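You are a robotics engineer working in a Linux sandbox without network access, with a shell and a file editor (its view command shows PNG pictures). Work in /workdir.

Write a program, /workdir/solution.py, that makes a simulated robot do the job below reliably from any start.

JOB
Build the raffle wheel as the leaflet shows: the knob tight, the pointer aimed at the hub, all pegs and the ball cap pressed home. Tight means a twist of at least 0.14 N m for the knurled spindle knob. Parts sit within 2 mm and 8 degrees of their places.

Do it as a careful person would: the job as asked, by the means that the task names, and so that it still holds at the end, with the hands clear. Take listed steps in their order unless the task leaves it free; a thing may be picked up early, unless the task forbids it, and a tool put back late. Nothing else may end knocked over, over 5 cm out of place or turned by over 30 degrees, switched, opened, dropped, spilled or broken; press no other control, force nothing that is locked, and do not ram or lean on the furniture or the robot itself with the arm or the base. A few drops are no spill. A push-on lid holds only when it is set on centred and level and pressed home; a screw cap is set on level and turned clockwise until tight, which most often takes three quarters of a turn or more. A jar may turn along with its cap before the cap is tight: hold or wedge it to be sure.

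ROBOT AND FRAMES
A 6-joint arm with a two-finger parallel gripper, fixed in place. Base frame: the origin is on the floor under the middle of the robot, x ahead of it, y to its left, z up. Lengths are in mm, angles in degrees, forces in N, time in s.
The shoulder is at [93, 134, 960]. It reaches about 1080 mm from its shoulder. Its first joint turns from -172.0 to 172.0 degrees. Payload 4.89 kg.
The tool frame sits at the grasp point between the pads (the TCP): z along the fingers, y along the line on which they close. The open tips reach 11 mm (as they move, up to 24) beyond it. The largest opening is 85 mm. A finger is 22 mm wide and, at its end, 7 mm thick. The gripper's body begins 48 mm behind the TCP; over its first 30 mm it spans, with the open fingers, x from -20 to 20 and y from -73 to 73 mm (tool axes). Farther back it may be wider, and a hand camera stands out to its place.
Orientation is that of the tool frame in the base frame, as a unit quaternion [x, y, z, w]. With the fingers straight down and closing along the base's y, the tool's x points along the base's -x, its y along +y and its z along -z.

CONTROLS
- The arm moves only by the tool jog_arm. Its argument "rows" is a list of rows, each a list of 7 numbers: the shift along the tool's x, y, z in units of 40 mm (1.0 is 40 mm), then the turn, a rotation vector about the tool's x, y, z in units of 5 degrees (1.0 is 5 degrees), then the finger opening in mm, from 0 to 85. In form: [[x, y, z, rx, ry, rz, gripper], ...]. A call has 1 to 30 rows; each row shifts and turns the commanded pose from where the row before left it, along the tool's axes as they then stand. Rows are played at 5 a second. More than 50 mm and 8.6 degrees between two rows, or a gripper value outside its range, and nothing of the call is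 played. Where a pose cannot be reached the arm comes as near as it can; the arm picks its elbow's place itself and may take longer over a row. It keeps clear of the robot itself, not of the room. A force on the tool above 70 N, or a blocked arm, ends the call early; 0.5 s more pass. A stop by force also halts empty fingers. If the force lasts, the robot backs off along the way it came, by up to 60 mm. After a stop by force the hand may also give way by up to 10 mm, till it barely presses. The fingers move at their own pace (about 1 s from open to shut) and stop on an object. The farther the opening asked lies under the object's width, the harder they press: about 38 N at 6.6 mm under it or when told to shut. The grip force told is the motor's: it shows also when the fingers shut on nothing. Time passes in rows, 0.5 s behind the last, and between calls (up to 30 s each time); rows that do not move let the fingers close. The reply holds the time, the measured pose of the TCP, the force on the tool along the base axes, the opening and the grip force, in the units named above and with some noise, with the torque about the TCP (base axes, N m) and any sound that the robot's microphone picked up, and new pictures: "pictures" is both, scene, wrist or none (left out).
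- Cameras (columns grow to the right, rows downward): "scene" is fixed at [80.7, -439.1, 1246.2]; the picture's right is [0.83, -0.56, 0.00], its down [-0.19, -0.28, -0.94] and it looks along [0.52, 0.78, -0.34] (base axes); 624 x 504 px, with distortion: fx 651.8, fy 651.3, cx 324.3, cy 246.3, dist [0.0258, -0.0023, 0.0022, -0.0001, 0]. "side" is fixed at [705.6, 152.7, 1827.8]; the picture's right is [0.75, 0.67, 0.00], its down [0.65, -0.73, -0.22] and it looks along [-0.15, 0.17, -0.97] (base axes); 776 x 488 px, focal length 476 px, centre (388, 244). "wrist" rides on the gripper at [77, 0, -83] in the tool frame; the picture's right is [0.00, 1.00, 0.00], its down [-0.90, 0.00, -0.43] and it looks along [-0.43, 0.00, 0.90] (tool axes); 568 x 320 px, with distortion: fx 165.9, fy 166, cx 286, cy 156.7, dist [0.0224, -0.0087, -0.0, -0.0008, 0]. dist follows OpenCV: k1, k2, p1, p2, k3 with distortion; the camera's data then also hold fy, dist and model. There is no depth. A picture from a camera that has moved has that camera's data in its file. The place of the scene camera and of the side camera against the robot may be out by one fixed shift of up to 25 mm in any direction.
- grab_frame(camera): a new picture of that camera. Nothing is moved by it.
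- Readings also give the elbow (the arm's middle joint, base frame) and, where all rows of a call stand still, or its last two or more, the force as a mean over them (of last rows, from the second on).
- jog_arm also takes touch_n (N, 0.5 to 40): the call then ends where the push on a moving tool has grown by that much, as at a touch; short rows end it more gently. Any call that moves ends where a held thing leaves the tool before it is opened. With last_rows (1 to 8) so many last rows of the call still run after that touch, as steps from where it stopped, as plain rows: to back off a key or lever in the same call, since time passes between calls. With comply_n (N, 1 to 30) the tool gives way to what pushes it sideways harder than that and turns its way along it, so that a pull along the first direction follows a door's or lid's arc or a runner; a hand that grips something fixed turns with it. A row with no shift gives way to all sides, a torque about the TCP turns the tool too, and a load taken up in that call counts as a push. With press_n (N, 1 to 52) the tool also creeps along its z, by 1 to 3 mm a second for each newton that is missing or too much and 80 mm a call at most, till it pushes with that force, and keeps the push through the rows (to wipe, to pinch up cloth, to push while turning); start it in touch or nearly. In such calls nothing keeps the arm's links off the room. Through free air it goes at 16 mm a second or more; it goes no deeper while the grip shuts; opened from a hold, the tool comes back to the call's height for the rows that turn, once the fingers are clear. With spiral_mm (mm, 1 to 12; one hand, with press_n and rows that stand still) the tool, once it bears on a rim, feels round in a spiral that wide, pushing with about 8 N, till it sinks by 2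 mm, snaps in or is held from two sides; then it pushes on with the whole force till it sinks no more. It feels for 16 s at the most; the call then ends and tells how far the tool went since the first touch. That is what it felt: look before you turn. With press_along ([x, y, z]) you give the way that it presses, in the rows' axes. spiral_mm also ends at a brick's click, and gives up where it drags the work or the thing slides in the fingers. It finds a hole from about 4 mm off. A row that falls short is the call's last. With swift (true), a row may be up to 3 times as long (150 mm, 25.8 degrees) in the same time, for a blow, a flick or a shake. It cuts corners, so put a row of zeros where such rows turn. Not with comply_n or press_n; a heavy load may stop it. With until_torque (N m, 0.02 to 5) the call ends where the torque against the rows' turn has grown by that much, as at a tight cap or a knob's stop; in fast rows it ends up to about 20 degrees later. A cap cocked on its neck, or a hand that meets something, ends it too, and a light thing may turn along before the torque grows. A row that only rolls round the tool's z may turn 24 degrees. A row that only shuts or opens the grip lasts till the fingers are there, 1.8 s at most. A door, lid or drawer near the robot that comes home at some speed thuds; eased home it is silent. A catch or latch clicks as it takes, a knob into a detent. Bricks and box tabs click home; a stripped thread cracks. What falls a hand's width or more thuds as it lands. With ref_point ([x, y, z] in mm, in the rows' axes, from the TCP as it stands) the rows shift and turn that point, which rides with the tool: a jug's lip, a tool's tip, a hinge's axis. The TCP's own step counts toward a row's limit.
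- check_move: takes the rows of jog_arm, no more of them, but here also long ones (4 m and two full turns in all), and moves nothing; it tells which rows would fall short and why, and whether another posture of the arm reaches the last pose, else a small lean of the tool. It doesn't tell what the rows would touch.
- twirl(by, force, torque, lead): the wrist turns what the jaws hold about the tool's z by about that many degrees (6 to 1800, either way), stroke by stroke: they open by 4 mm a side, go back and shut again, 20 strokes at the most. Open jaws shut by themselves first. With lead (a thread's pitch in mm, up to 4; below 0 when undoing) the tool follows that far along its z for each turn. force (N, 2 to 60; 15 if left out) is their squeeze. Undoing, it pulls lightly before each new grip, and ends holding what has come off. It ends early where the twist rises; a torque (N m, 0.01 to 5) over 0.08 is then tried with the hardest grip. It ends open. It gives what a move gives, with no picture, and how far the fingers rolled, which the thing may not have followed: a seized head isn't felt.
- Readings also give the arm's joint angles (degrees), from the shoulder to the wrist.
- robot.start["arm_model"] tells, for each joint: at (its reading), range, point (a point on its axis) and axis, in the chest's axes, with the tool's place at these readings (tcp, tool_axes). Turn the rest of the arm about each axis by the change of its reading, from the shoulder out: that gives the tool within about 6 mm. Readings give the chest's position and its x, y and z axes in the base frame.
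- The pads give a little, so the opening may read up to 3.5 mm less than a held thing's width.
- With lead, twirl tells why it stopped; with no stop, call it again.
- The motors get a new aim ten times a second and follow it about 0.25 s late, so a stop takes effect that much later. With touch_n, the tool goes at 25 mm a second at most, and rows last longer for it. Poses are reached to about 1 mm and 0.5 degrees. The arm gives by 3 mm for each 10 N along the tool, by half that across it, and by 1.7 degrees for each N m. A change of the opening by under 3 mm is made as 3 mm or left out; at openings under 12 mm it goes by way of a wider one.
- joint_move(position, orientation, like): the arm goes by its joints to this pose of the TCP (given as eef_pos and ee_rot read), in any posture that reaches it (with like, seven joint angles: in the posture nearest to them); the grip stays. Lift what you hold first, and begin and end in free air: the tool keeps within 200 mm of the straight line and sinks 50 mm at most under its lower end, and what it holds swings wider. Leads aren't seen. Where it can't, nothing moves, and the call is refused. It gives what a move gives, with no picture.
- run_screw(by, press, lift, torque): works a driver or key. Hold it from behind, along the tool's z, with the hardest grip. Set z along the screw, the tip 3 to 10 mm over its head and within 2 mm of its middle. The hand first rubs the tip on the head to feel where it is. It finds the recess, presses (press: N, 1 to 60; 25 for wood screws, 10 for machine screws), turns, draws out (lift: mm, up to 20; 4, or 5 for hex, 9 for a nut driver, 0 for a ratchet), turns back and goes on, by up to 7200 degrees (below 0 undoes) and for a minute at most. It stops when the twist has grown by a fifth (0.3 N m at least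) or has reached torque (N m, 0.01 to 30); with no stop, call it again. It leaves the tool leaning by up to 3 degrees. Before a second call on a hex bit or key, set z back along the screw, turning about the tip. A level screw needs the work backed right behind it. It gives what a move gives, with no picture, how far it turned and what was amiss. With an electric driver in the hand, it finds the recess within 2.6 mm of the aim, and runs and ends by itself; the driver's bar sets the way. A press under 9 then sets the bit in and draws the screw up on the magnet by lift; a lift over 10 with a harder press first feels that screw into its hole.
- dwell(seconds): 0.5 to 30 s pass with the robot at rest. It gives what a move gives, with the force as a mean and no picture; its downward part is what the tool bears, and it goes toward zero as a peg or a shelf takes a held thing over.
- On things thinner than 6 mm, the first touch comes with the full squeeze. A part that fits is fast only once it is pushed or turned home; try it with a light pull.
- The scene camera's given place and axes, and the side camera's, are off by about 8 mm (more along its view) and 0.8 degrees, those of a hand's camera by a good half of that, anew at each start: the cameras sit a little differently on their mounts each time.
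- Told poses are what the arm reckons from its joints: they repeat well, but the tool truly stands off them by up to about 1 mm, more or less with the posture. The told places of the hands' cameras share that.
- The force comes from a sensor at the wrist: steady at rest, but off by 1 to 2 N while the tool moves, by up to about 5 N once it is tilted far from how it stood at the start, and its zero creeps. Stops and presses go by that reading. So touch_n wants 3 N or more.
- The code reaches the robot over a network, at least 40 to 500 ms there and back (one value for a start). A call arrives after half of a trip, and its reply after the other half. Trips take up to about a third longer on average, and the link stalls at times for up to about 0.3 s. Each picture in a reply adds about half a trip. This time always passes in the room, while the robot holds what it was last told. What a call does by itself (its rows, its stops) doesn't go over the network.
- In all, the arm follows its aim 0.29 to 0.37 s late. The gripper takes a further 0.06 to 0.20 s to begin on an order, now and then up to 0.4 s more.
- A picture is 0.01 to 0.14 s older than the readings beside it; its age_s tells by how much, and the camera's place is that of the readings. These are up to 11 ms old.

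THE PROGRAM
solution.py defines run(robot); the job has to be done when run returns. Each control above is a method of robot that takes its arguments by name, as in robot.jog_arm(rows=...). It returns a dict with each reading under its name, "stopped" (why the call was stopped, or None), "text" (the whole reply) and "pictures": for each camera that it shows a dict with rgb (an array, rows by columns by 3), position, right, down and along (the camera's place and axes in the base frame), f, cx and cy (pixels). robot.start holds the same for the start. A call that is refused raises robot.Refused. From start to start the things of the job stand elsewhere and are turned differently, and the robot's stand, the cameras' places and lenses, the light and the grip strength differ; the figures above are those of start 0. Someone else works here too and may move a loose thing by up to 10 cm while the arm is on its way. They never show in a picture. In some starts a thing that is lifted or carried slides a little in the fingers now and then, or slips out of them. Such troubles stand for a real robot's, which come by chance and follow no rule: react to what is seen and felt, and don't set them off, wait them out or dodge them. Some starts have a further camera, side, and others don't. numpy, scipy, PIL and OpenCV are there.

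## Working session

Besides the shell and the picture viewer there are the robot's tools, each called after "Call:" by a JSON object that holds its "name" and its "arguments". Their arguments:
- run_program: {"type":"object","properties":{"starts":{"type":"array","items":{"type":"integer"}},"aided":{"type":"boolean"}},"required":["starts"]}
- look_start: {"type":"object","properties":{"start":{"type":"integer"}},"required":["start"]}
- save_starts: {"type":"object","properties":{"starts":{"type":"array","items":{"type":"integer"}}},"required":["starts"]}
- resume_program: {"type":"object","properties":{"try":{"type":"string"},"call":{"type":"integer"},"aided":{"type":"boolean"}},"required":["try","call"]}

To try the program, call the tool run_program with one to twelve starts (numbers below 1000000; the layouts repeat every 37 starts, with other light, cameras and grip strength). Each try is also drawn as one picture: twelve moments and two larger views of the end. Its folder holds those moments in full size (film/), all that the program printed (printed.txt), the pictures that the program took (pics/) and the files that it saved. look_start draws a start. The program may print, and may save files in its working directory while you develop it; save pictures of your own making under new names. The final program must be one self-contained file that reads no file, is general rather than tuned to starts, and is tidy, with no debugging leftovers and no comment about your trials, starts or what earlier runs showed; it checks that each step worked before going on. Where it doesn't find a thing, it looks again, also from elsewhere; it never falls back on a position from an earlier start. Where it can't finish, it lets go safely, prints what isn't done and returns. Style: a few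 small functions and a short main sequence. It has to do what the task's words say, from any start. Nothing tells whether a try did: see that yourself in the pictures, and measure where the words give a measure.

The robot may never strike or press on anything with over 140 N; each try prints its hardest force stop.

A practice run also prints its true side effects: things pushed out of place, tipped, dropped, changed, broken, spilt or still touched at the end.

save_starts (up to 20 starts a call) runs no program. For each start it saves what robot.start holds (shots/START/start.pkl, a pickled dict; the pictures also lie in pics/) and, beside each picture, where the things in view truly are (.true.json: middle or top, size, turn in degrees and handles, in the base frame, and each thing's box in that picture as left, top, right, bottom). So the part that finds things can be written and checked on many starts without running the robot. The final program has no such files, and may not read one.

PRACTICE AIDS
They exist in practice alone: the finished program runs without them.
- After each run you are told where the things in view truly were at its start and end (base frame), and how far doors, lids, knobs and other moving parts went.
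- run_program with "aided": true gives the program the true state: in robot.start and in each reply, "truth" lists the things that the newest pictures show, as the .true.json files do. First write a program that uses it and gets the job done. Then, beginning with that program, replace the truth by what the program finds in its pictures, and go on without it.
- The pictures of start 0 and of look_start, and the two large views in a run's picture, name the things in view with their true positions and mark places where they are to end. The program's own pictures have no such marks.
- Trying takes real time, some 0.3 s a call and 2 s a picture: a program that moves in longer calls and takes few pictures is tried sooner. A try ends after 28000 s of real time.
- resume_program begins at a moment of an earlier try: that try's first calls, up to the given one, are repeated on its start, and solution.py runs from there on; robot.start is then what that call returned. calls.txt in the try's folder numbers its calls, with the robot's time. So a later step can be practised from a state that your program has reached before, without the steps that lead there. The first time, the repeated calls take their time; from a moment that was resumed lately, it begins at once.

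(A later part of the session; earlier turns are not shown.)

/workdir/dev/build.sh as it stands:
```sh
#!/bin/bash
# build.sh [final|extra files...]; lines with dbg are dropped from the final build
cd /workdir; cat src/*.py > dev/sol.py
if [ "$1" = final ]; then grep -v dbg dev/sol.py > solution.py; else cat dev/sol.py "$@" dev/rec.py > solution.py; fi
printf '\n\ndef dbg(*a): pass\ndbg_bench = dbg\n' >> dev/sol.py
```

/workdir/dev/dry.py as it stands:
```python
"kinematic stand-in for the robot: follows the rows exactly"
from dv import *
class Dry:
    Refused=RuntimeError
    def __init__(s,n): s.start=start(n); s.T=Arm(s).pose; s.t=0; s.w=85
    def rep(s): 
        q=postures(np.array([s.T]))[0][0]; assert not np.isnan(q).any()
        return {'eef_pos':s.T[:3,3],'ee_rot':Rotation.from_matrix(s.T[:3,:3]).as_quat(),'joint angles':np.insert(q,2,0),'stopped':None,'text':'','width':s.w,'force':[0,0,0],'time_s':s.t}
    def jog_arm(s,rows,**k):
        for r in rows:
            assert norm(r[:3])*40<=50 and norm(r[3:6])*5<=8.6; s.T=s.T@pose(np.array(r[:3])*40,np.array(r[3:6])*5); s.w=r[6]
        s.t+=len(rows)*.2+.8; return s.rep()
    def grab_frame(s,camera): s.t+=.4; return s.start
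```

Call:
{"name": "resume_program", "arguments": {"try": "042_start391", "call": 340, "aided": true}}

```text
start 391: the program ran to its end; ended at 1007 s after 148 calls; force stops 0; side effects: none; picture: runs/048_start391/film.png
truly, at the start (base frame, mm): raffle wheel base middle [832.0, 26.0, 790.0], turned -132.0 degrees; brass thrust collar middle [550.0, -16.0, 755.0], turned 137.0 degrees; number wheel middle [1058.0, 264.0, 766.0], turned -19.0 degrees; blue fibre washer middle [688.0, 123.0, 752.0], turned 75.0 degrees; green pillar middle [620.0, -143.0, 765.0], turned -48.0 degrees; brass pointer middle [554.0, -110.0, 755.0], turned -163.0 degrees; knurled spindle knob middle [442.0, -257.0, 760.0], turned 91.0 degrees; wheel peg middle [699.0, -163.0, 772.0], turned -135.0 degrees; wheel peg middle [666.0, -195.0, 772.0], turned -135.0 degrees; wheel peg middle [634.0, -228.0, 772.0], turned -135.0 degrees; wheel peg middle [601.0, -260.0, 772.0], turned -135.0 degrees; wheel peg middle [669.0, -103.0, 756.0], turned -167.0 degrees; wheel peg middle [699.0, -228.0, 772.0], turned -135.0 degrees; wheel peg middle [666.0, -260.0, 772.0], turned -135.0 degrees; wheel peg middle [548.0, -313.0, 756.0], turned -2.0 degrees; wheel peg middle [764.0, -228.0, 772.0], turned -135.0 degrees
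truly, at the end (base frame, mm): raffle wheel base middle [912.0, 3.0, 790.0], turned -133.0 degrees; number wheel middle [929.0, 21.0, 797.0], turned -12.0 degrees; blue fibre washer middle [929.0, 21.0, 815.0], turned 32.0 degrees; green pillar middle [620.0, -143.0, 765.0], turned -48.0 degrees; brass pointer middle [554.0, -110.0, 755.0], turned -163.0 degrees; knurled spindle knob middle [929.0, 21.0, 829.0], turned 116.0 degrees; wheel peg middle [848.0, -32.0, 801.0], turned -117.0 degrees; wheel peg middle [666.0, -195.0, 772.0], turned -135.0 degrees; wheel peg middle [634.0, -228.0, 772.0], turned -135.0 degrees; wheel peg middle [601.0, -260.0, 772.0], turned -135.0 degrees; wheel peg middle [935.0, -76.0, 801.0], turned -117.0 degrees; wheel peg middle [699.0, -228.0, 772.0], turned -135.0 degrees; wheel peg middle [666.0, -260.0, 772.0], turned -135.0 degrees; wheel peg middle [832.0, 16.0, 801.0], turned 124.0 degrees; wheel peg middle [764.0, -228.0, 772.0], turned -135.0 degrees; wheel peg middle [731.0, -260.0, 772.0], turned -135.0 degrees
['peg', 'peg', 'peg', 'peg', 'peg', 'peg', 'peg', 'peg', 'peg', 'pillar', 'pointer', 'cap']
cpu 37
```

```bash
cd /workdir && cp dev/final_042.py solution.py && cat runs/048_start391/printed.txt; awk -F'[][ ]+' '$2>=54' runs/048_start391/dbg.txt | grep -v "press \|in hand" | cut -c1-150 | head -60
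```

```text
['peg', 'peg', 'peg', 'peg', 'peg', 'peg', 'peg', 'peg', 'peg', 'pillar', 'pointer', 'cap']
cpu 37
[54 851]  examine pillar 0.6 [ 618.95 -145.08  763.78] [(0.95, 1.0)]
[54 851] cap 1 [0.6]
[60 864]  examine cap 0.6 [ 507.47 -169.04  760.27] [(0.95, 1.0), (0.53, -1.0)]
[60 864]  stopover 243.94
[62 883]   refresh peg 0.96 [-0.5   1.15 -0.  ] [-0.  0.  0.]
[64 886]   refresh peg 0.74 [-0.29  0.26 -0.02] [0. 0. 0.]
[67 891]   grip 11.6 [0.5, 0.1, 1.0] [-0.46 -0.45  0.44]
[72 903] peg [ 442.   -257.    754.78] True cost 117.61
[74 906]   refresh peg 0.63 [ 0.12  0.56 -0.  ] [1.49 0.4  0.  ]
[76 908]   refresh peg 0.56 [-0.    0.68  0.06] [-0.28 -0.08 -0.  ]
[78 912]   touched 0.42 0.06
[78 912]   refresh peg 0.56 [-0.31 -0.38  0.  ] [-0.1  -0.03  0.  ]
[79 914]   grip 11.6 [-0.8, -1.2, -0.2] [-0.15 -0.22 -1.07]
[83 921]   refresh wheel 0.96 [-1.26 -0.7   0.28] [0.02 0.06 0.22]
[86 926]   refresh wheel 0.95 [-0.22  0.18 -0.  ] [ 0.04  0.05 -0.03]
[89 930]    aimed [-0.11 -0.62 10.18]
[102 944]    try -0.33 0.53 True [ 0.56  0.24 -5.63] [-0.2, 0.8, 21.2]
[117 966] peg [ 698.13 -164.87  771.28] False cost 21.32
[119 969]   refresh peg 0.91 [-0.95  2.32  0.  ] [-0.  0. -0.]
[121 971]   refresh peg 0.9 [-0.19 -0.35  0.04] [-0.  0.  0.]
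[124 977]   grip 11.9 [0.2, -0.1, 1.3] [0.26 0.5  0.2 ]
[128 982]   refresh wheel 0.97 [0.5  0.6  0.04] [-0.08 -0.17 -0.34]
[131 986]   refresh wheel 0.94 [-0.22 -0.02 -0.06] [ 0.05 -0.07 -0.02]
[134 990]    aimed [-0.67 -0.16 10.1 ]
[145 1002]    try 0.23 0.65 True [ 0.04  0.12 -3.01] [0.7, 0.1, 11.7]
```

```bash
cd /workdir && cmp solution.py dev/final_042.py; cat src/*.py > dev/sol.py; printf '\n\ndef dbg(*a): pass\ndbg_bench = dbg\n' >> dev/sol.py; timeout 500 python dev/dryjob.py 041_start370 041_start400 043_start391 2>&1 | cut -c1-420; diff -r src dev/src_042 | grep -c '^[<>]'
```

```text
370 t=617 cpu=29 (16)col-0 (7)whe-0 (108)was-30 (12)kno0 (198)pegL30 (inf)S(390)pegL-45 (187)pegL-45 (inf)S(288)pegL-30 (124)pegL45 (122)pegL30 (127)pegL30 (25)peg-30 (22)peg-30 (22)peg-30 (27)peg-30 (30)peg-30 (25)peg-30 (31)peg-30 (52)pil0 (49)poi-0 (48)cap-15
400 t=529 cpu=145 (14)col-0 (10)whe0 (9)was0 (11)kno-0 (inf)S(inf)(inf)S(180)pegL-30 (inf)S(inf)(inf)S(356)pegL-30 (inf)S(494)pegL-30 NOWAY (121)pegL30 (inf)S(489)pegL-30 NOWAY (123)pegL45 (inf)S(492)pegL-30 NOWAY (121)pegL30 (inf)S(495)pegL-30 NOWAY (21)peg-30 (inf)S(484)pegL-30 NOWAY (29)peg-30 (inf)S(497)pegL-30 NOWAY (23)peg-30 (inf)S(491)pegL-30 NOWAY (22)peg-30 (inf)S(490)pegL-30 NOWAY (22)peg-30 (inf)S(488)peg
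391 t=560 cpu=12 (12)col0 (170)whe-30 (9)was0 (14)kno-0 (123)pegL45 (155)pegL30 (19)peg-30 (20)peg-30 (20)peg-30 (19)peg-30 (25)peg-30 (21)peg-30 (21)peg-30 (25)peg-30 (23)peg-30 (22)peg-30 (51)pil0 (39)poi-0 (47)cap-15
52
```

```bash
cd /workdir && diff -u -r dev/src_042 src | grep -v '^ ' | cut -c1-140; cat src/a_geo.py | head -30
```

```text
diff -u -r dev/src_042/h_plan.py src/h_plan.py
--- dev/src_042/h_plan.py	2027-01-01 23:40:21.290488267 +0000
+++ src/h_plan.py	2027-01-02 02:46:07.966690516 +0000
@@ -2,6 +2,7 @@
+EASY_REACH = 1030  # no part is pushed farther than this from the shoulder
@@ -119,6 +120,17 @@
+def best_grip_to_lay(arm, relief, part, rest):
+    """The easiest way to take a part to a resting pose. To be laid flat, a standing peg is held as a lying one is."""
+    if part.kind != "peg" or part.lying:
+        return best_grip(arm, relief, part, rest.pose @ symmetry(part.kind))
+    back = best_grip(arm, relief, rest, part.pose @ symmetry(part.kind))
+    if back.cost == np.inf:
+        return back
+    roll = inv(part.pose) @ back.goal
+    return replace(back, grip=roll @ back.grip, goal=rest.pose @ inv(roll))
+
+
@@ -133,7 +145,7 @@
-                plan = best_grip(arm, relief, part, rest.pose @ symmetry(part.kind))
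+                plan = best_grip_to_lay(arm, relief, part, rest)
@@ -160,7 +172,8 @@
-    choices = [(cost(stroke, end, penalty), stroke) for stroke, end, penalty in strokes(part) if ground.height(end, 0)]
+    choices = [(cost(stroke, end, penalty), stroke) for stroke, end, penalty in strokes(part)
+               if ground.height(end, 0) and norm((end - SHOULDER)[:2]) < EASY_REACH]
diff -u -r dev/src_042/i_handle.py src/i_handle.py
--- dev/src_042/i_handle.py	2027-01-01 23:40:21.290501797 +0000
+++ src/i_handle.py	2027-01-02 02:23:49.291810782 +0000
@@ -348,8 +348,28 @@
+def deliver(arm, bench, part):
+    """Takes a part straight home if there is a grip for that, and tells whether it did."""
+    holder, seats = homes(bench, part.kind)
+    plan = best_delivery(arm, bench.relief(without=part), part, holder.pose @ seats)
+    dbg(part.kind, part.middle, part.lying, "cost", plan.cost)
+    if taken := pick_up(arm, bench, part, plan):
+        build_in(arm, bench, holder, inv(holder.pose) @ plan.goal)
+    return taken
+
+
+def lay_ready(arm, bench, part):
+    """Lays a part where it can be gripped better if there is a grip for that, and tells whether it did."""
+    holder, seats = homes(bench, part.kind)
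+    plan = best_stopover(arm, bench, part, holder.pose @ seats)
+    dbg(" stopover", plan.cost)
+    if taken := pick_up(arm, bench, part, plan):
+        put_down(arm, bench, plan.goal)
+    return taken
+
+
-    """Builds in one part of a kind, or lays it where it can be gripped for that. Stray pegs come first."""
+    """Builds in one part of a kind, or makes it ready for that. Stray pegs come first."""
@@ -357,14 +377,9 @@
-        plan = best_delivery(arm, bench.relief(without=part), part, holder.pose @ seats)
-        dbg(kind, part.middle, part.lying, "cost", plan.cost)
-        if pick_up(arm, bench, part, plan):
-            return build_in(arm, bench, holder, inv(holder.pose) @ plan.goal)
-        plan = best_stopover(arm, bench, part, holder.pose @ seats)
-        dbg(" stopover", plan.cost)
-        if pick_up(arm, bench, part, plan):
-            return put_down(arm, bench, plan.goal)
+        jammed = kind == "peg" and part.upright and part.on is None  # it would sit aslant in the fingers
+        if jammed and lay_ready(arm, bench, part) or deliver(arm, bench, part) or lay_ready(arm, bench, part):
+            return
diff -u -r dev/src_042/j_main.py src/j_main.py
--- dev/src_042/j_main.py	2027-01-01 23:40:21.290476417 +0000
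+++ src/j_main.py	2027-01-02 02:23:49.292780262 +0000
@@ -1,6 +1,6 @@
-ATTEMPTS = 8  # at each step
+ATTEMPTS = 12  # at each step
"""Builds the raffle wheel: collar, wheel, washer, knob, twelve pegs, pillar, pointer and ball cap.

Things are found by their colour and measured by fitting their outlines to the hand camera's pictures.
Lengths are in mm, angles in degrees and forces in N; a pose is a 4 x 4 matrix in the base frame.
"""
from contextlib import suppress
from copy import copy, deepcopy
from dataclasses import dataclass, replace
from functools import cache
from itertools import combinations, product

import cv2
import numpy as np
from numpy.linalg import inv, norm
from scipy.optimize import least_squares
from scipy.spatial.transform import Rotation


class Setback(Exception):
    """An attempt did not work; the step may be tried again."""


class NoWay(Setback):
    """The arm cannot get to a pose."""


# ---------------------------------------------------------------- geometry

UP = np.array([0.0, 0.0, 1.0])
```

```bash
cd /workdir && grep -E "cost|stopover|NOWAY|SETBACK|nudge" runs/041_start400/dbg.txt | cut -c1-260 | sed -n 5,60p
```

```text
[172 303] SETBACK the base is not where it was
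[244 442] knob [744.89 488.9  760.47] False cost 10.58
[269 645] peg [532.36 591.   756.47] True cost inf
[269 645]  stopover 350.07
[281 674] peg [815.68 567.64 756.47] True cost inf
[281 674]  stopover 153.91
[293 700] peg [532.8  623.88 756.47] True cost inf
[293 700]  stopover 499.79
[294 709] NOWAY [[-0.7954, -0.3954, -0.4592, 537.4517], [-0.3425, 0.9185, -0.1977, 625.8801], [0.5, -0.0, -0.866, 847.6398], [0.0, 0.0, 0.0, 1.0]] 6 38.0 [ 37.2  19.9  80.1 100.2  90.1 -43.9]
[294 709] peg [617.33 436.7  756.47] True cost 124.18
[337 763] peg [532.8  623.88 756.47] True cost inf
[337 763]  stopover 496.88
[338 773] NOWAY [[-0.7954, -0.3954, -0.4592, 537.4517], [-0.3425, 0.9185, -0.1977, 625.8801], [0.5, -0.0, -0.866, 847.6398], [0.0, 0.0, 0.0, 1.0]] 6 38.0 [ 57.4  19.8  80.2 100.2  89.6 -13.1]
[338 773] peg [557.09 470.95 756.47] True cost 178.07
[384 833] peg [532.8  623.88 756.47] True cost inf
[384 833]  stopover 491.94
[385 843] NOWAY [[-0.7954, -0.3954, -0.4592, 537.4517], [-0.3425, 0.9185, -0.1977, 625.8801], [0.5, -0.0, -0.866, 847.6398], [0.0, 0.0, 0.0, 1.0]] 6 38.0 [ 43.5  20.1  79.9  99.8  90.2 -29. ]
[385 843] peg [745.28 489.4  756.47] True cost 128.75
[433 904] peg [532.8  623.88 756.47] True cost inf
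[433 904]  stopover 495.16
[434 916] NOWAY [[-0.7954, -0.3954, -0.4592, 537.4517], [-0.3425, 0.9185, -0.1977, 625.8801], [0.5, -0.0, -0.866, 847.6398], [0.0, 0.0, 0.0, 1.0]] 6 38.0 [ 61.4  19.8  80.2 100.2  89.9 -44.8]
[434 916] peg [570.65 559.18 772.97] False cost 21.96
[464 953] peg [532.8  623.88 756.47] True cost inf
[464 953]  stopover 485.51
[465 964] NOWAY [[-0.7954, -0.3954, -0.4592, 537.4517], [-0.3425, 0.9185, -0.1977, 625.8801], [0.5, -0.0, -0.866, 847.6398], [0.0, 0.0, 0.0, 1.0]] 6 38.0 [ 53.5  20.1  79.9  99.9  89.9 -17.8]
[465 964] peg [708.96 604.75 772.97] False cost 30.64
[620 1131] peg [532.8  623.88 756.47] True cost inf
[620 1131]  stopover 496.79
[621 1142] NOWAY [[-0.7954, -0.3954, -0.4592, 537.4517], [-0.3425, 0.9185, -0.1977, 625.8801], [0.5, -0.0, -0.866, 847.6398], [0.0, 0.0, 0.0, 1.0]] 6 38.0 [ 50.5  19.8  80.4 100.4  89.9 -46.3]
[621 1142] peg [616.81 650.95 772.97] False cost 27.44
[664 1194] peg [532.8  623.88 756.47] True cost inf
[664 1194]  stopover 492.44
[665 1204] NOWAY [[-0.7954, -0.3954, -0.4592, 537.4517], [-0.3425, 0.9185, -0.1977, 625.8801], [0.5, -0.0, -0.866, 847.6398], [0.0, 0.0, 0.0, 1.0]] 6 38.0 [ 48.6  20.1  80.  100.1  90.1 -49.3]
[665 1204] peg [663.1  558.65 772.97] False cost 27.93
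[695 1244] peg [532.8  623.88 756.47] True cost inf
[695 1244]  stopover 497.83
[696 1254] NOWAY [[-0.7954, -0.3954, -0.4592, 537.4517], [-0.3425, 0.9185, -0.1977, 625.8801], [0.5, -0.0, -0.866, 847.6398], [0.0, 0.0, 0.0, 1.0]] 6 38.0 [ 51.3  20.2  79.8 100.   89.9 -62.8]
[696 1254] peg [616.97 558.76 772.97] False cost 22.92
[725 1291] peg [532.8  623.88 756.47] True cost inf
[725 1291]  stopover 494.67
[726 1300] NOWAY [[-0.7954, -0.3954, -0.4592, 537.4517], [-0.3425, 0.9185, -0.1977, 625.8801], [0.5, -0.0, -0.866, 847.6398], [0.0, 0.0, 0.0, 1.0]] 6 38.0 [ 47.1  20.1  79.9  99.9  90.1 -43. ]
[726 1300] peg [662.91 604.93 772.97] False cost 25.65
[889 1481] SETBACK the peg did not go home
[937 1560] peg [532.76 623.78 756.47] True cost inf
[937 1560]  stopover 488.66
[944 1577] SETBACK the peg is not in the fingers
[990 1650] peg [526.97 626.53 756.47] True cost inf
[990 1650]  stopover 539.09
[1002 1680] peg [745.36 490.99 756.47] True cost 127.81
[1048 1738] peg [618.62 604.53 772.97] False cost 23.5
[1077 1776] peg [663.81 650.41 772.96] False cost 32.98
[1121 1830] peg [664.36 604.39 772.97] False cost 25.53
[1151 1869] pillar [562.52 376.73 765.47] False cost 53.47
[1175 1905] pointer [693.76 469.47 755.47] False cost 42.38
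[1196 1935] cap [711.02 421.85 761.96] False cost 44.54
```

```bash
cd /workdir && dev/build.sh final && cp solution.py dev/final_049.py && cp -r src dev/src_049 && awk 'length>120' solution.py | wc -l && grep -c dbg solution.py; python -m pyflakes solution.py 2>/dev/null; python -c "import ast;ast.parse(open('/workdir/solution.py').read());print('ok')" && wc -l solution.py
```

```text
0
0
ok
1659 solution.py
```

Call:
{"name": "run_program", "arguments": {"starts": [392,394,395,396,397,398,399,401,402,403,404,405]}}

```text
start 392: the program ran to its end; ended at 1521 s after 932 calls; force stops 0; side effects: none; picture: runs/049_start392/film.png
truly, at the start (base frame, mm): raffle wheel base middle [459.0, 433.0, 790.0], turned -1.0 degrees; brass thrust collar middle [655.0, 285.0, 755.0], turned 139.0 degrees; number wheel middle [122.0, 385.0, 766.0], turned 32.0 degrees; blue fibre washer middle [845.0, 389.0, 752.0], turned 111.0 degrees; green pillar middle [525.0, 259.0, 765.0], turned -136.0 degrees; brass pointer middle [785.0, 326.0, 755.0], turned -151.0 degrees; knurled spindle knob middle [862.0, 276.0, 760.0], turned -161.0 degrees; wheel peg middle [659.0, 341.0, 756.0], turned 118.0 degrees; wheel peg middle [717.0, 459.0, 772.0], turned 0.0 degrees; wheel peg middle [763.0, 459.0, 772.0], turned 0.0 degrees; wheel peg middle [891.0, 455.0, 756.0], turned -8.0 degrees; wheel peg middle [671.0, 505.0, 772.0], turned 0.0 degrees; wheel peg middle [717.0, 505.0, 772.0], turned 0.0 degrees; wheel peg middle [763.0, 505.0, 772.0], turned 0.0 degrees; wheel peg middle [924.0, 361.0, 756.0], turned 5.0 degrees; wheel peg middle [671.0, 551.0, 772.0], turned 0.0 degrees
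truly, at the end (base frame, mm): raffle wheel base middle [459.0, 432.0, 790.0], turned -1.0 degrees; brass thrust collar middle [434.0, 433.0, 776.0], turned 178.0 degrees; number wheel middle [434.0, 433.0, 797.0], turned 28.0 degrees; blue fibre washer middle [434.0, 433.0, 815.0], turned -164.0 degrees; green pillar middle [584.0, 431.0, 786.0], turned -90.0 degrees; brass pointer middle [573.0, 431.0, 806.0], turned -1.0 degrees; knurled spindle knob middle [434.0, 433.0, 829.0], turned 131.0 degrees; wheel peg middle [339.0, 411.0, 801.0], turned 133.0 degrees; wheel peg middle [506.0, 500.0, 801.0], turned -3.0 degrees; wheel peg middle [463.0, 527.0, 801.0], turned 13.0 degrees; wheel peg middle [406.0, 339.0, 801.0], turned -20.0 degrees; wheel peg middle [367.0, 504.0, 801.0], turned 43.0 degrees; wheel peg middle [363.0, 366.0, 801.0], turned 58.0 degrees; wheel peg middle [412.0, 528.0, 801.0], turned 43.0 degrees; wheel peg middle [457.0, 337.0, 801.0], turned -19.0 degrees; wheel peg middle [341.0, 461.0, 801.0], turned 42.0 degrees
Setback: the washer is not where it was
The raffle wheel is built.

start 394: the program ran to its end; ended at 1463 s after 785 calls; force stops 0; side effects: none; picture: runs/049_start394/film.png
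truly, at the start (base frame, mm): raffle wheel base middle [402.0, 448.0, 790.0], turned -179.0 degrees; brass thrust collar middle [671.0, 493.0, 755.0], turned 122.0 degrees; number wheel middle [75.0, 500.0, 766.0], turned 29.0 degrees; blue fibre washer middle [808.0, 420.0, 752.0], turned -3.0 degrees; green pillar middle [430.0, 645.0, 765.0], turned -24.0 degrees; brass pointer middle [608.0, 429.0, 755.0], turned -29.0 degrees; knurled spindle knob middle [706.0, 417.0, 760.0], turned 34.0 degrees; wheel peg middle [621.0, 559.0, 772.0], turned 0.0 degrees; wheel peg middle [667.0, 559.0, 772.0], turned 0.0 degrees; wheel peg middle [713.0, 559.0, 772.0], turned 0.0 degrees; wheel peg middle [827.0, 505.0, 756.0], turned 56.0 degrees; wheel peg middle [557.0, 611.0, 756.0], turned -88.0 degrees; wheel peg middle [667.0, 605.0, 772.0], turned 0.0 degrees; wheel peg middle [713.0, 605.0, 772.0], turned 0.0 degrees; wheel peg middle [759.0, 605.0, 772.0], turned 0.0 degrees; wheel peg middle [621.0, 651.0, 772.0], turned 0.0 degrees
truly, at the end (base frame, mm): raffle wheel base middle [402.0, 448.0, 790.0], turned -179.0 degrees; brass thrust collar middle [428.0, 448.0, 776.0], turned 103.0 degrees; number wheel middle [427.0, 449.0, 797.0], turned -1.0 degrees; blue fibre washer middle [427.0, 448.0, 815.0], turned -5.0 degrees; green pillar middle [277.0, 446.0, 786.0], turned -89.0 degrees; brass pointer middle [289.0, 446.0, 806.0], turned -179.0 degrees; knurled spindle knob middle [427.0, 448.0, 829.0], turned 24.0 degrees; wheel peg middle [359.0, 519.0, 801.0], turned 14.0 degrees; wheel peg middle [357.0, 381.0, 802.0], turned -31.0 degrees; wheel peg middle [332.0, 425.0, 801.0], turned 0.0 degrees; wheel peg middle [404.0, 544.0, 801.0], turned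 134.0 degrees; wheel peg middle [521.0, 421.0, 801.0], turned -76.0 degrees; wheel peg middle [498.0, 517.0, 801.0], turned -16.0 degrees; wheel peg middle [495.0, 378.0, 801.0], turned -62.0 degrees; wheel peg middle [522.0, 472.0, 801.0], turned -31.0 degrees; wheel peg middle [400.0, 355.0, 801.0], turned -46.0 degrees
Setback: the peg is not where it was
The raffle wheel is built.

start 395: the program ran to its end; ended at 1359 s after 758 calls; force stops 0; side effects: none; picture: runs/049_start395/film.png
truly, at the start (base frame, mm): raffle wheel base middle [350.0, 440.0, 790.0], turned 0.0 degrees; brass thrust collar middle [629.0, 286.0, 755.0], turned 175.0 degrees; number wheel middle [-10.0, 406.0, 766.0], turned -114.0 degrees; blue fibre washer middle [554.0, 334.0, 752.0], turned -156.0 degrees; green pillar middle [818.0, 502.0, 765.0], turned 24.0 degrees; brass pointer middle [667.0, 363.0, 755.0], turned -12.0 degrees; knurled spindle knob middle [704.0, 278.0, 760.0], turned 0.0 degrees; wheel peg middle [561.0, 391.0, 756.0], turned -29.0 degrees; wheel peg middle [629.0, 412.0, 756.0], turned 131.0 degrees; wheel peg middle [663.0, 459.0, 772.0], turned 0.0 degrees; wheel peg middle [746.0, 400.0, 756.0], turned -92.0 degrees; wheel peg middle [571.0, 505.0, 772.0], turned 0.0 degrees; wheel peg middle [617.0, 505.0, 772.0], turned 0.0 degrees; wheel peg middle [663.0, 505.0, 772.0], turned 0.0 degrees; wheel peg middle [709.0, 505.0, 772.0], turned 0.0 degrees; wheel peg middle [537.0, 522.0, 756.0], turned -118.0 degrees
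truly, at the end (base frame, mm): raffle wheel base middle [350.0, 440.0, 790.0], turned 0.0 degrees; brass thrust collar middle [325.0, 440.0, 776.0], turned -135.0 degrees; number wheel middle [325.0, 440.0, 797.0], turned -120.0 degrees; blue fibre washer middle [325.0, 440.0, 815.0], turned -95.0 degrees; green pillar middle [476.0, 440.0, 786.0], turned 90.0 degrees; brass pointer middle [464.0, 439.0, 806.0], turned 0.0 degrees; knurled spindle knob middle [325.0, 440.0, 829.0], turned 17.0 degrees; wheel peg middle [351.0, 535.0, 802.0], turned -31.0 degrees; wheel peg middle [256.0, 371.0, 801.0], turned 145.0 degrees; wheel peg middle [395.0, 509.0, 801.0], turned 30.0 degrees; wheel peg middle [350.0, 346.0, 800.0], turned -60.0 degrees; wheel peg middle [420.0, 465.0, 801.0], turned 30.0 degrees; wheel peg middle [231.0, 415.0, 801.0], turned 74.0 degrees; wheel peg middle [300.0, 535.0, 801.0], turned 75.0 degrees; wheel peg middle [420.0, 415.0, 801.0], turned 30.0 degrees; wheel peg middle [300.0, 346.0, 801.0], turned 165.0 degrees
Setback: there was no room to grip the peg
The raffle wheel is built.

start 396: the program ran to its end; ended at 2145 s after 1295 calls; force stops 0; side effects: none; picture: runs/049_start396/film.png
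truly, at the start (base frame, mm): raffle wheel base middle [382.0, 457.0, 790.0], turned -175.0 degrees; brass thrust collar middle [586.0, 377.0, 755.0], turned 135.0 degrees; number wheel middle [29.0, 507.0, 766.0], turned -122.0 degrees; blue fibre washer middle [822.0, 451.0, 752.0], turned 16.0 degrees; green pillar middle [741.0, 482.0, 765.0], turned 179.0 degrees; brass pointer middle [698.0, 419.0, 755.0], turned -20.0 degrees; knurled spindle knob middle [695.0, 343.0, 760.0], turned -144.0 degrees; wheel peg middle [588.0, 522.0, 756.0], turned -134.0 degrees; wheel peg middle [667.0, 559.0, 772.0], turned 0.0 degrees; wheel peg middle [713.0, 559.0, 772.0], turned 0.0 degrees; wheel peg middle [678.0, 470.0, 756.0], turned 22.0 degrees; wheel peg middle [452.0, 635.0, 756.0], turned -71.0 degrees; wheel peg middle [667.0, 605.0, 772.0], turned 0.0 degrees; wheel peg middle [713.0, 605.0, 772.0], turned 0.0 degrees; wheel peg middle [827.0, 635.0, 756.0], turned 155.0 degrees; wheel peg middle [621.0, 651.0, 772.0], turned 0.0 degrees
truly, at the end (base frame, mm): raffle wheel base middle [382.0, 457.0, 790.0], turned -175.0 degrees; brass thrust collar middle [407.0, 459.0, 776.0], turned 124.0 degrees; number wheel middle [407.0, 459.0, 797.0], turned 155.0 degrees; blue fibre washer middle [407.0, 459.0, 815.0], turned -53.0 degrees; green pillar middle [258.0, 445.0, 786.0], turned -85.0 degrees; brass pointer middle [269.0, 446.0, 806.0], turned -175.0 degrees; knurled spindle knob middle [407.0, 459.0, 829.0], turned -139.0 degrees; wheel peg middle [499.0, 493.0, 801.0], turned 170.0 degrees; wheel peg middle [470.0, 534.0, 801.0], turned 21.0 degrees; wheel peg middle [332.0, 521.0, 801.0], turned 52.0 degrees; wheel peg middle [391.0, 362.0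, 801.0], turned -70.0 degrees; wheel peg middle [483.0, 396.0, 801.0], turned -88.0 degrees; wheel peg middle [345.0, 383.0, 801.0], turned 64.0 degrees; wheel peg middle [311.0, 475.0, 801.0], turned 80.0 degrees; wheel peg middle [442.0, 367.0, 800.0], turned -69.0 degrees; wheel peg middle [316.0, 425.0, 801.0], turned 65.0 degrees
Setback: the peg did not go home
The raffle wheel is built.

start 397: the program ran to its end; ended at 1553 s after 992 calls; force stops 0; side effects: none; picture: runs/049_start397/film.png
truly, at the start (base frame, mm): raffle wheel base middle [384.0, 458.0, 790.0], turned -48.0 degrees; brass thrust collar middle [528.0, 142.0, 755.0], turned -100.0 degrees; number wheel middle [108.0, 757.0, 766.0], turned -31.0 degrees; blue fibre washer middle [738.0, 170.0, 752.0], turned -64.0 degrees; green pillar middle [596.0, 102.0, 765.0], turned 16.0 degrees; brass pointer middle [603.0, 200.0, 755.0], turned -46.0 degrees; knurled spindle knob middle [487.0, 240.0, 760.0], turned 115.0 degrees; wheel peg middle [541.0, 268.0, 756.0], turned -140.0 degrees; wheel peg middle [619.0, 313.0, 772.0], turned -45.0 degrees; wheel peg middle [652.0, 280.0, 772.0], turned -45.0 degrees; wheel peg middle [673.0, 149.0, 756.0], turned -151.0 degrees; wheel peg middle [619.0, 378.0, 772.0], turned -45.0 degrees; wheel peg middle [652.0, 345.0, 772.0], turned -45.0 degrees; wheel peg middle [684.0, 313.0, 772.0], turned -45.0 degrees; wheel peg middle [789.0, 142.0, 756.0], turned 68.0 degrees; wheel peg middle [652.0, 410.0, 772.0], turned -45.0 degrees
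truly, at the end (base frame, mm): raffle wheel base middle [437.0, 491.0, 790.0], turned -43.0 degrees; brass thrust collar middle [419.0, 509.0, 776.0], turned -44.0 degrees; number wheel middle [419.0, 509.0, 797.0], turned -104.0 degrees; blue fibre washer middle [419.0, 508.0, 815.0], turned -82.0 degrees; green pillar middle [528.0, 406.0, 786.0], turned 47.0 degrees; brass pointer middle [519.0, 414.0, 806.0], turned -43.0 degrees; knurled spindle knob middle [418.0, 508.0, 829.0], turned 118.0 degrees; wheel peg middle [420.0, 411.0, 801.0], turned -74.0 degrees; wheel peg middle [517.0, 509.0, 801.0], turned -59.0 degrees; wheel peg middle [321.0, 508.0, 801.0], turned -44.0 degrees; wheel peg middle [370.0, 423.0, 802.0], turned -75.0 degrees; wheel peg middle [468.0, 424.0, 801.0], turned -30.0 degrees; wheel peg middle [504.0, 460.0, 801.0], turned -29.0 degrees; wheel peg middle [333.0, 557.0, 800.0], turned 16.0 degrees; wheel peg middle [369.0, 593.0, 801.0], turned -167.0 degrees; wheel peg middle [418.0, 606.0, 801.0], turned -28.0 degrees
Setback: the base is not where it was
The raffle wheel is built.

start 398: the program ran to its end; ended at 1552 s after 843 calls; force stops 0; side effects: none; picture: runs/049_start398/film.png
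truly, at the start (base frame, mm): raffle wheel base middle [596.0, 197.0, 790.0], turned -47.0 degrees; brass thrust collar middle [992.0, -158.0, 755.0], turned 149.0 degrees; number wheel middle [366.0, 420.0, 766.0], turned -43.0 degrees; blue fibre washer middle [689.0, -67.0, 752.0], turned 159.0 degrees; green pillar middle [607.0, -55.0, 765.0], turned 106.0 degrees; brass pointer middle [756.0, -107.0, 755.0], turned 165.0 degrees; knurled spindle knob middle [728.0, -189.0, 760.0], turned -88.0 degrees; wheel peg middle [685.0, 31.0, 756.0], turned 44.0 degrees; wheel peg middle [756.0, 30.0, 756.0], turned 52.0 degrees; wheel peg middle [796.0, -52.0, 756.0], turned -19.0 degrees; wheel peg middle [858.0, -191.0, 756.0], turned 7.0 degrees; wheel peg middle [768.0, 92.0, 756.0], turned -7.0 degrees; wheel peg middle [864.0, 62.0, 772.0], turned -45.0 degrees; wheel peg middle [897.0, 30.0, 772.0], turned -45.0 degrees; wheel peg middle [929.0, -3.0, 772.0], turned -45.0 degrees; wheel peg middle [833.0, 149.0, 756.0], turned 6.0 degrees
truly, at the end (base frame, mm): raffle wheel base middle [595.0, 197.0, 790.0], turned -46.0 degrees; brass thrust collar middle [578.0, 215.0, 776.0], turned 147.0 degrees; number wheel middle [578.0, 215.0, 797.0], turned -79.0 degrees; blue fibre washer middle [578.0, 215.0, 815.0], turned -155.0 degrees; green pillar middle [681.0, 106.0, 786.0], turned 133.0 degrees; brass pointer middle [674.0, 114.0, 806.0], turned -46.0 degrees; knurled spindle knob middle [578.0, 215.0, 829.0], turned -69.0 degrees; wheel peg middle [536.0, 303.0, 801.0], turned 101.0 degrees; wheel peg middle [633.0, 296.0, 800.0], turned 100.0 degrees; wheel peg middle [571.0, 117.0, 801.0], turned -91.0 degrees; wheel peg middle [481.0, 222.0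, 801.0], turned 119.0 degrees; wheel peg middle [621.0, 126.0, 801.0], turned -107.0 degrees; wheel peg middle [585.0, 312.0, 801.0], turned 11.0 degrees; wheel peg middle [659.0, 160.0, 801.0], turned 11.0 degrees; wheel peg middle [676.0, 207.0, 801.0], turned 11.0 degrees; wheel peg middle [490.0, 172.0, 800.0], turned 103.0 degrees
The raffle wheel is built.

start 399: the program ran to its end; ended at 1340 s after 792 calls; force stops 0; side effects: none; picture: runs/049_start399/film.png
truly, at the start (base frame, mm): raffle wheel base middle [500.0, 431.0, 790.0], turned -2.0 degrees; brass thrust collar middle [886.0, 309.0, 755.0], turned 172.0 degrees; number wheel middle [148.0, 364.0, 766.0], turned -77.0 degrees; blue fibre washer middle [948.0, 513.0, 752.0], turned -140.0 degrees; green pillar middle [694.0, 264.0, 765.0], turned 160.0 degrees; brass pointer middle [810.0, 363.0, 755.0], turned 16.0 degrees; knurled spindle knob middle [745.0, 279.0, 760.0], turned 92.0 degrees; wheel peg middle [733.0, 350.0, 756.0], turned -180.0 degrees; wheel peg middle [767.0, 459.0, 772.0], turned 0.0 degrees; wheel peg middle [750.0, 398.0, 756.0], turned -45.0 degrees; wheel peg middle [886.0, 367.0, 756.0], turned 163.0 degrees; wheel peg middle [721.0, 505.0, 772.0], turned 0.0 degrees; wheel peg middle [767.0, 505.0, 772.0], turned 0.0 degrees; wheel peg middle [813.0, 505.0, 772.0], turned 0.0 degrees; wheel peg middle [931.0, 497.0, 757.0], turned -77.0 degrees; wheel peg middle [684.0, 537.0, 756.0], turned -88.0 degrees
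truly, at the end (base frame, mm): raffle wheel base middle [501.0, 431.0, 790.0], turned -2.0 degrees; brass thrust collar middle [476.0, 432.0, 776.0], turned -135.0 degrees; number wheel middle [476.0, 432.0, 797.0], turned -95.0 degrees; blue fibre washer middle [475.0, 432.0, 815.0], turned -42.0 degrees; green pillar middle [626.0, 426.0, 786.0], turned 177.0 degrees; brass pointer middle [614.0, 426.0, 806.0], turned -2.0 degrees; knurled spindle knob middle [476.0, 432.0, 829.0], turned 119.0 degrees; wheel peg middle [412.0, 507.0, 801.0], turned 160.0 degrees; wheel peg middle [379.0, 415.0, 801.0], turned 41.0 degrees; wheel peg middle [442.0, 340.0, 801.0], turned -25.0 degrees; wheel peg middle [550.0, 496.0, 801.0], turned 124.0 degrees; wheel peg middle [539.0, 357.0, 801.0], turned -5.0 degrees; wheel peg middle [572.0, 450.0, 801.0], turned -19.0 degrees; wheel peg middle [458.0, 529.0, 801.0], turned 55.0 degrees; wheel peg middle [493.0, 336.0, 801.0], turned -140.0 degrees; wheel peg middle [568.0, 399.0, 801.0], turned -49.0 degrees
Setback: no peg was found
The raffle wheel is built.

start 401: the program ran to its end; ended at 1637 s after 988 calls; force stops 0; side effects: none; picture: runs/049_start401/film.png
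truly, at the start (base frame, mm): raffle wheel base middle [339.0, 337.0, 790.0], turned 178.0 degrees; brass thrust collar middle [576.0, 254.0, 755.0], turned 45.0 degrees; number wheel middle [-73.0, 373.0, 766.0], turned 103.0 degrees; blue fibre washer middle [754.0, 283.0, 752.0], turned -6.0 degrees; green pillar middle [545.0, 331.0, 765.0], turned 72.0 degrees; brass pointer middle [675.0, 391.0, 755.0], turned 166.0 degrees; knurled spindle knob middle [656.0, 283.0, 760.0], turned 5.0 degrees; wheel peg middle [466.0, 521.0, 756.0], turned -99.0 degrees; wheel peg middle [617.0, 459.0, 772.0], turned 0.0 degrees; wheel peg middle [663.0, 459.0, 772.0], turned 0.0 degrees; wheel peg middle [709.0, 459.0, 772.0], turned 0.0 degrees; wheel peg middle [571.0, 505.0, 772.0], turned 0.0 degrees; wheel peg middle [617.0, 505.0, 772.0], turned 0.0 degrees; wheel peg middle [663.0, 505.0, 772.0], turned 0.0 degrees; wheel peg middle [764.0, 411.0, 756.0], turned 20.0 degrees; wheel peg middle [571.0, 551.0, 772.0], turned 0.0 degrees
truly, at the end (base frame, mm): raffle wheel base middle [338.0, 335.0, 790.0], turned 177.0 degrees; brass thrust collar middle [363.0, 334.0, 776.0], turned 59.0 degrees; number wheel middle [363.0, 334.0, 797.0], turned 29.0 degrees; blue fibre washer middle [363.0, 334.0, 815.0], turned 54.0 degrees; green pillar middle [214.0, 341.0, 786.0], turned 88.0 degrees; brass pointer middle [225.0, 340.0, 806.0], turned 177.0 degrees; knurled spindle knob middle [363.0, 334.0, 829.0], turned 69.0 degrees; wheel peg middle [457.0, 308.0, 801.0], turned -81.0 degrees; wheel peg middle [293.0, 266.0, 801.0], turned 43.0 degrees; wheel peg middle [337.0, 240.0, 801.0], turned 43.0 degrees; wheel peg middle [433.0, 403.0, 801.0], turned 44.0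 degrees; wheel peg middle [390.0, 429.0, 802.0], turned 44.0 degrees; wheel peg middle [268.0, 310.0, 801.0], turned 44.0 degrees; wheel peg middle [295.0, 405.0, 801.0], turned 30.0 degrees; wheel peg middle [432.0, 264.0, 801.0], turned -60.0 degrees; wheel peg middle [387.0, 240.0, 801.0], turned -16.0 degrees
Setback: the collar is not where it was
Setback: the knob did not get tight
The raffle wheel is built.

start 402: the program ran to its end; ended at 1479 s after 876 calls; force stops 0; side effects: none; picture: runs/049_start402/film.png
truly, at the start (base frame, mm): raffle wheel base middle [700.0, -134.0, 790.0], turned -135.0 degrees; brass thrust collar middle [531.0, -19.0, 755.0], turned -54.0 degrees; number wheel middle [927.0, 151.0, 766.0], turned -148.0 degrees; blue fibre washer middle [462.0, -80.0, 752.0], turned -138.0 degrees; green pillar middle [446.0, -526.0, 765.0], turned -138.0 degrees; brass pointer middle [486.0, -225.0, 755.0], turned 84.0 degrees; knurled spindle knob middle [356.0, -285.0, 760.0], turned 110.0 degrees; wheel peg middle [565.0, -274.0, 756.0], turned 51.0 degrees; wheel peg middle [525.0, -337.0, 772.0], turned -135.0 degrees; wheel peg middle [385.0, -324.0, 756.0], turned 70.0 degrees; wheel peg middle [380.0, -392.0, 756.0], turned 157.0 degrees; wheel peg middle [593.0, -292.0, 756.0], turned 105.0 degrees; wheel peg middle [557.0, -369.0, 772.0], turned -135.0 degrees; wheel peg middle [525.0, -402.0, 772.0], turned -135.0 degrees; wheel peg middle [492.0, -434.0, 772.0], turned -135.0 degrees; wheel peg middle [622.0, -369.0, 772.0], turned -135.0 degrees
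truly, at the end (base frame, mm): raffle wheel base middle [700.0, -134.0, 790.0], turned -135.0 degrees; brass thrust collar middle [717.0, -116.0, 776.0], turned -77.0 degrees; number wheel middle [717.0, -116.0, 797.0], turned -167.0 degrees; blue fibre washer middle [717.0, -116.0, 815.0], turned -168.0 degrees; green pillar middle [611.0, -223.0, 786.0], turned -135.0 degrees; brass pointer middle [619.0, -214.0, 806.0], turned -135.0 degrees; knurled spindle knob middle [717.0, -117.0, 829.0], turned 152.0 degrees; wheel peg middle [801.0, -168.0, 800.0], turned 58.0 degrees; wheel peg middle [720.0, -18.0, 801.0], turned -76.0 degrees; wheel peg middle [619.0, -114.0, 801.0], turned 106.0 degrees; wheel peg middle [714.0, -214.0, 800.0], turned -136.0 degrees; wheel peg middle [666.0, -200.0, 801.0], turned -137.0 degrees; wheel peg middle [633.0, -65.0, 801.0], turned -91.0 degrees; wheel peg middle [768.0, -33.0, 801.0], turned -136.0 degrees; wheel peg middle [803.0, -70.0, 801.0], turned -76.0 degrees; wheel peg middle [815.0, -119.0, 801.0], turned -90.0 degrees
Setback: no peg was found
The raffle wheel is built.

start 403: the program ran to its end; ended at 1510 s after 827 calls; force stops 0; side effects: none; picture: runs/049_start403/film.png
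truly, at the start (base frame, mm): raffle wheel base middle [621.0, -139.0, 790.0], turned 179.0 degrees; brass thrust collar middle [544.0, -402.0, 755.0], turned -150.0 degrees; number wheel middle [643.0, 178.0, 766.0], turned -109.0 degrees; blue fibre washer middle [654.0, -561.0, 752.0], turned -100.0 degrees; green pillar middle [486.0, -479.0, 765.0], turned -34.0 degrees; brass pointer middle [625.0, -384.0, 755.0], turned -113.0 degrees; knurled spindle knob middle [584.0, -319.0, 760.0], turned 70.0 degrees; wheel peg middle [709.0, -321.0, 772.0], turned -90.0 degrees; wheel peg middle [709.0, -367.0, 772.0], turned -90.0 degrees; wheel peg middle [709.0, -413.0, 772.0], turned -90.0 degrees; wheel peg middle [644.0, -481.0, 756.0], turned -108.0 degrees; wheel peg middle [755.0, -321.0, 772.0], turned -90.0 degrees; wheel peg middle [755.0, -367.0, 772.0], turned -90.0 degrees; wheel peg middle [755.0, -413.0, 772.0], turned -90.0 degrees; wheel peg middle [732.0, -594.0, 756.0], turned 64.0 degrees; wheel peg middle [801.0, -321.0, 772.0], turned -90.0 degrees
truly, at the end (base frame, mm): raffle wheel base middle [621.0, -139.0, 790.0], turned 179.0 degrees; brass thrust collar middle [646.0, -140.0, 776.0], turned -121.0 degrees; number wheel middle [646.0, -140.0, 797.0], turned -121.0 degrees; blue fibre washer middle [646.0, -140.0, 815.0], turned -107.0 degrees; green pillar middle [496.0, -136.0, 786.0], turned 0.0 degrees; brass pointer middle [507.0, -136.0, 806.0], turned 179.0 degrees; knurled spindle knob middle [646.0, -140.0, 829.0], turned 72.0 degrees; wheel peg middle [576.0, -208.0, 802.0], turned -92.0 degrees; wheel peg middle [714.0, -210.0, 801.0], turned -91.0 degrees; wheel peg middle [740.0, -167.0, 801.0], turned -90.0 degrees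; wheel peg middle [619.0, -234.0, 801.0], turned -120.0 degrees; wheel peg middle [741.0, -116.0, 801.0], turned -75.0 degrees; wheel peg middle [578.0, -69.0, 801.0], turned -91.0 degrees; wheel peg middle [623.0, -45.0, 801.0], turned -46.0 degrees; wheel peg middle [673.0, -46.0, 801.0], turned 105.0 degrees; wheel peg middle [717.0, -72.0, 801.0], turned -90.0 degrees
Setback: the peg is not in the fingers
The raffle wheel is built.

start 404: the program ran to its end; ended at 1684 s after 1006 calls; force stops 0; side effects: none; picture: runs/049_start404/film.png
truly, at the start (base frame, mm): raffle wheel base middle [400.0, 490.0, 790.0], turned 0.0 degrees; brass thrust collar middle [851.0, 324.0, 755.0], turned -125.0 degrees; number wheel middle [42.0, 456.0, 766.0], turned 33.0 degrees; blue fibre washer middle [840.0, 465.0, 752.0], turned 135.0 degrees; green pillar middle [342.0, 322.0, 765.0], turned 51.0 degrees; brass pointer middle [633.0, 331.0, 755.0], turned 90.0 degrees; knurled spindle knob middle [753.0, 366.0, 760.0], turned -176.0 degrees; wheel peg middle [621.0, 509.0, 772.0], turned 0.0 degrees; wheel peg middle [667.0, 422.0, 756.0], turned -35.0 degrees; wheel peg middle [741.0, 432.0, 756.0], turned 143.0 degrees; wheel peg middle [762.0, 468.0, 756.0], turned 7.0 degrees; wheel peg middle [621.0, 555.0, 772.0], turned 0.0 degrees; wheel peg middle [667.0, 555.0, 772.0], turned 0.0 degrees; wheel peg middle [713.0, 555.0, 772.0], turned 0.0 degrees; wheel peg middle [817.0, 529.0, 756.0], turned -89.0 degrees; wheel peg middle [621.0, 601.0, 772.0], turned 0.0 degrees
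truly, at the end (base frame, mm): raffle wheel base middle [400.0, 489.0, 790.0], turned 0.0 degrees; brass thrust collar middle [375.0, 489.0, 776.0], turned -67.0 degrees; number wheel middle [375.0, 489.0, 797.0], turned 32.0 degrees; blue fibre washer middle [375.0, 489.0, 815.0], turned 152.0 degrees; green pillar middle [524.0, 489.0, 786.0], turned 90.0 degrees; brass pointer middle [513.0, 489.0, 806.0], turned 0.0 degrees; knurled spindle knob middle [375.0, 489.0, 829.0], turned -158.0 degrees; wheel peg middle [346.0, 583.0, 801.0], turned 2.0 degrees; wheel peg middle [446.0, 422.0, 801.0], turned -37.0 degrees; wheel peg middle [442.0, 561.0, 801.0], turned 108.0 degrees; wheel peg middle [468.0, 518.0, 801.0], turned -59.0 degrees; wheel peg middle [303.0, 556.0, 801.0], turned 32.0 degrees; wheel peg middle [281.0, 461.0, 801.0], turned 32.0 degrees; wheel peg middle [308.0, 418.0, 801.0], turned 46.0 degrees; wheel peg middle [352.0, 394.0, 802.0], turned -35.0 degrees; wheel peg middle [397.0, 585.0, 801.0], turned 17.0 degrees
Setback: the peg did not go home
The raffle wheel is built.

start 405: the program ran to its end; ended at 1678 s after 1055 calls; force stops 0; side effects: none; picture: runs/049_start405/film.png
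truly, at the start (base frame, mm): raffle wheel base middle [500.0, 440.0, 790.0], turned 0.0 degrees; brass thrust collar middle [939.0, 286.0, 755.0], turned 16.0 degrees; number wheel middle [114.0, 378.0, 766.0], turned 105.0 degrees; blue fibre washer middle [484.0, 257.0, 752.0], turned -71.0 degrees; green pillar middle [620.0, 253.0, 765.0], turned 141.0 degrees; brass pointer middle [848.0, 355.0, 755.0], turned 37.0 degrees; knurled spindle knob middle [797.0, 258.0, 760.0], turned -72.0 degrees; wheel peg middle [721.0, 459.0, 772.0], turned 0.0 degrees; wheel peg middle [784.0, 388.0, 756.0], turned -66.0 degrees; wheel peg middle [848.0, 414.0, 756.0], turned -93.0 degrees; wheel peg middle [962.0, 489.0, 756.0], turned 12.0 degrees; wheel peg middle [691.0, 534.0, 756.0], turned 91.0 degrees; wheel peg middle [767.0, 505.0, 772.0], turned 0.0 degrees; wheel peg middle [813.0, 505.0, 772.0], turned 0.0 degrees; wheel peg middle [976.0, 413.0, 756.0], turned 40.0 degrees; wheel peg middle [721.0, 551.0, 772.0], turned 0.0 degrees
truly, at the end (base frame, mm): raffle wheel base middle [499.0, 440.0, 790.0], turned 0.0 degrees; brass thrust collar middle [475.0, 440.0, 776.0], turned 19.0 degrees; number wheel middle [474.0, 440.0, 797.0], turned 60.0 degrees; blue fibre washer middle [475.0, 440.0, 815.0], turned 152.0 degrees; green pillar middle [624.0, 440.0, 786.0], turned -180.0 degrees; brass pointer middle [613.0, 440.0, 806.0], turned 0.0 degrees; knurled spindle knob middle [474.0, 440.0, 829.0], turned -42.0 degrees; wheel peg middle [500.0, 535.0, 802.0], turned 15.0 degrees; wheel peg middle [500.0, 346.0, 801.0], turned -60.0 degrees; wheel peg middle [544.0, 510.0, 801.0], turned -47.0 degrees; wheel peg middle [544.0, 371.0, 800.0], turned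 -48.0 degrees; wheel peg middle [449.0, 535.0, 800.0], turned 16.0 degrees; wheel peg middle [405.0, 510.0, 801.0], turned 73.0 degrees; wheel peg middle [449.0, 346.0, 801.0], turned -45.0 degrees; wheel peg middle [405.0, 371.0, 801.0], turned 127.0 degrees; wheel peg middle [569.0, 466.0, 801.0], turned -46.0 degrees
Setback: the peg is not where it was
Setback: stopped in row 6: the held thing left the tool; the commanded pose is now the measured one
Setback: stopped in row 5: the held thing left the tool; the commanded pose is now the measured one
The raffle wheel is built.
```

```bash
cd /workdir && cat dev/ends.py && python dev/ends.py 49 && echo drawn; ls runs/049_start401/film; grep -n twirl runs/049_start401/calls.txt
```

```text
"ends.py RUN: the built wheel, enlarged, in the film's last moment"
import sys,glob,cv2,numpy as np
run=int(sys.argv[1]); ims=[]
for d in sorted(glob.glob(f'/workdir/runs/{run:03d}_*')):
    a=cv2.imread(sorted(glob.glob(d+'/film/*.png'))[-1]); b=cv2.imread(sorted(glob.glob(d+'/film/*.png'))[0]); f=a.astype(np.float32)+8
    B,G,R=f[...,0],f[...,1],f[...,2]
    red=((R>3*G)&(R>80)).astype(np.float32); new=np.abs(cv2.blur(f,(5,5))-cv2.blur(b.astype(np.float32)+8,(5,5))).sum(2)>30
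    m=cv2.GaussianBlur(red*new,(0,0),30); y,x=np.unravel_index(m.argmax(),m.shape)
    im=cv2.getRectSubPix(a,(220,120),(float(x),float(y))); im=cv2.resize(im,None,fx=2.6,fy=2.6,interpolation=cv2.INTER_CUBIC)
    im=(255*(im/255)**.75).astype(np.uint8); cv2.putText(im,d[-3:],(5,25),0,.9,(0,255,0),2); ims.append(im)
while len(ims)%3: ims.append(0*ims[0])
cv2.imwrite('/tmp/a.png',np.vstack([np.hstack(ims[k:k+3]) for k in range(0,len(ims),3)]))
drawn
00_0s.png
01_58s.png
02_100s.png
03_172s.png
04_259s.png
05_364s.png
06_467s.png
07_689s.png
08_1016s.png
09_1253s.png
10_1465s.png
11_1637s.png
265:265 467.4 s twirl
392:392 797.4 s twirl
394:394 851.5 s twirl
396:396 915.2 s twirl
```

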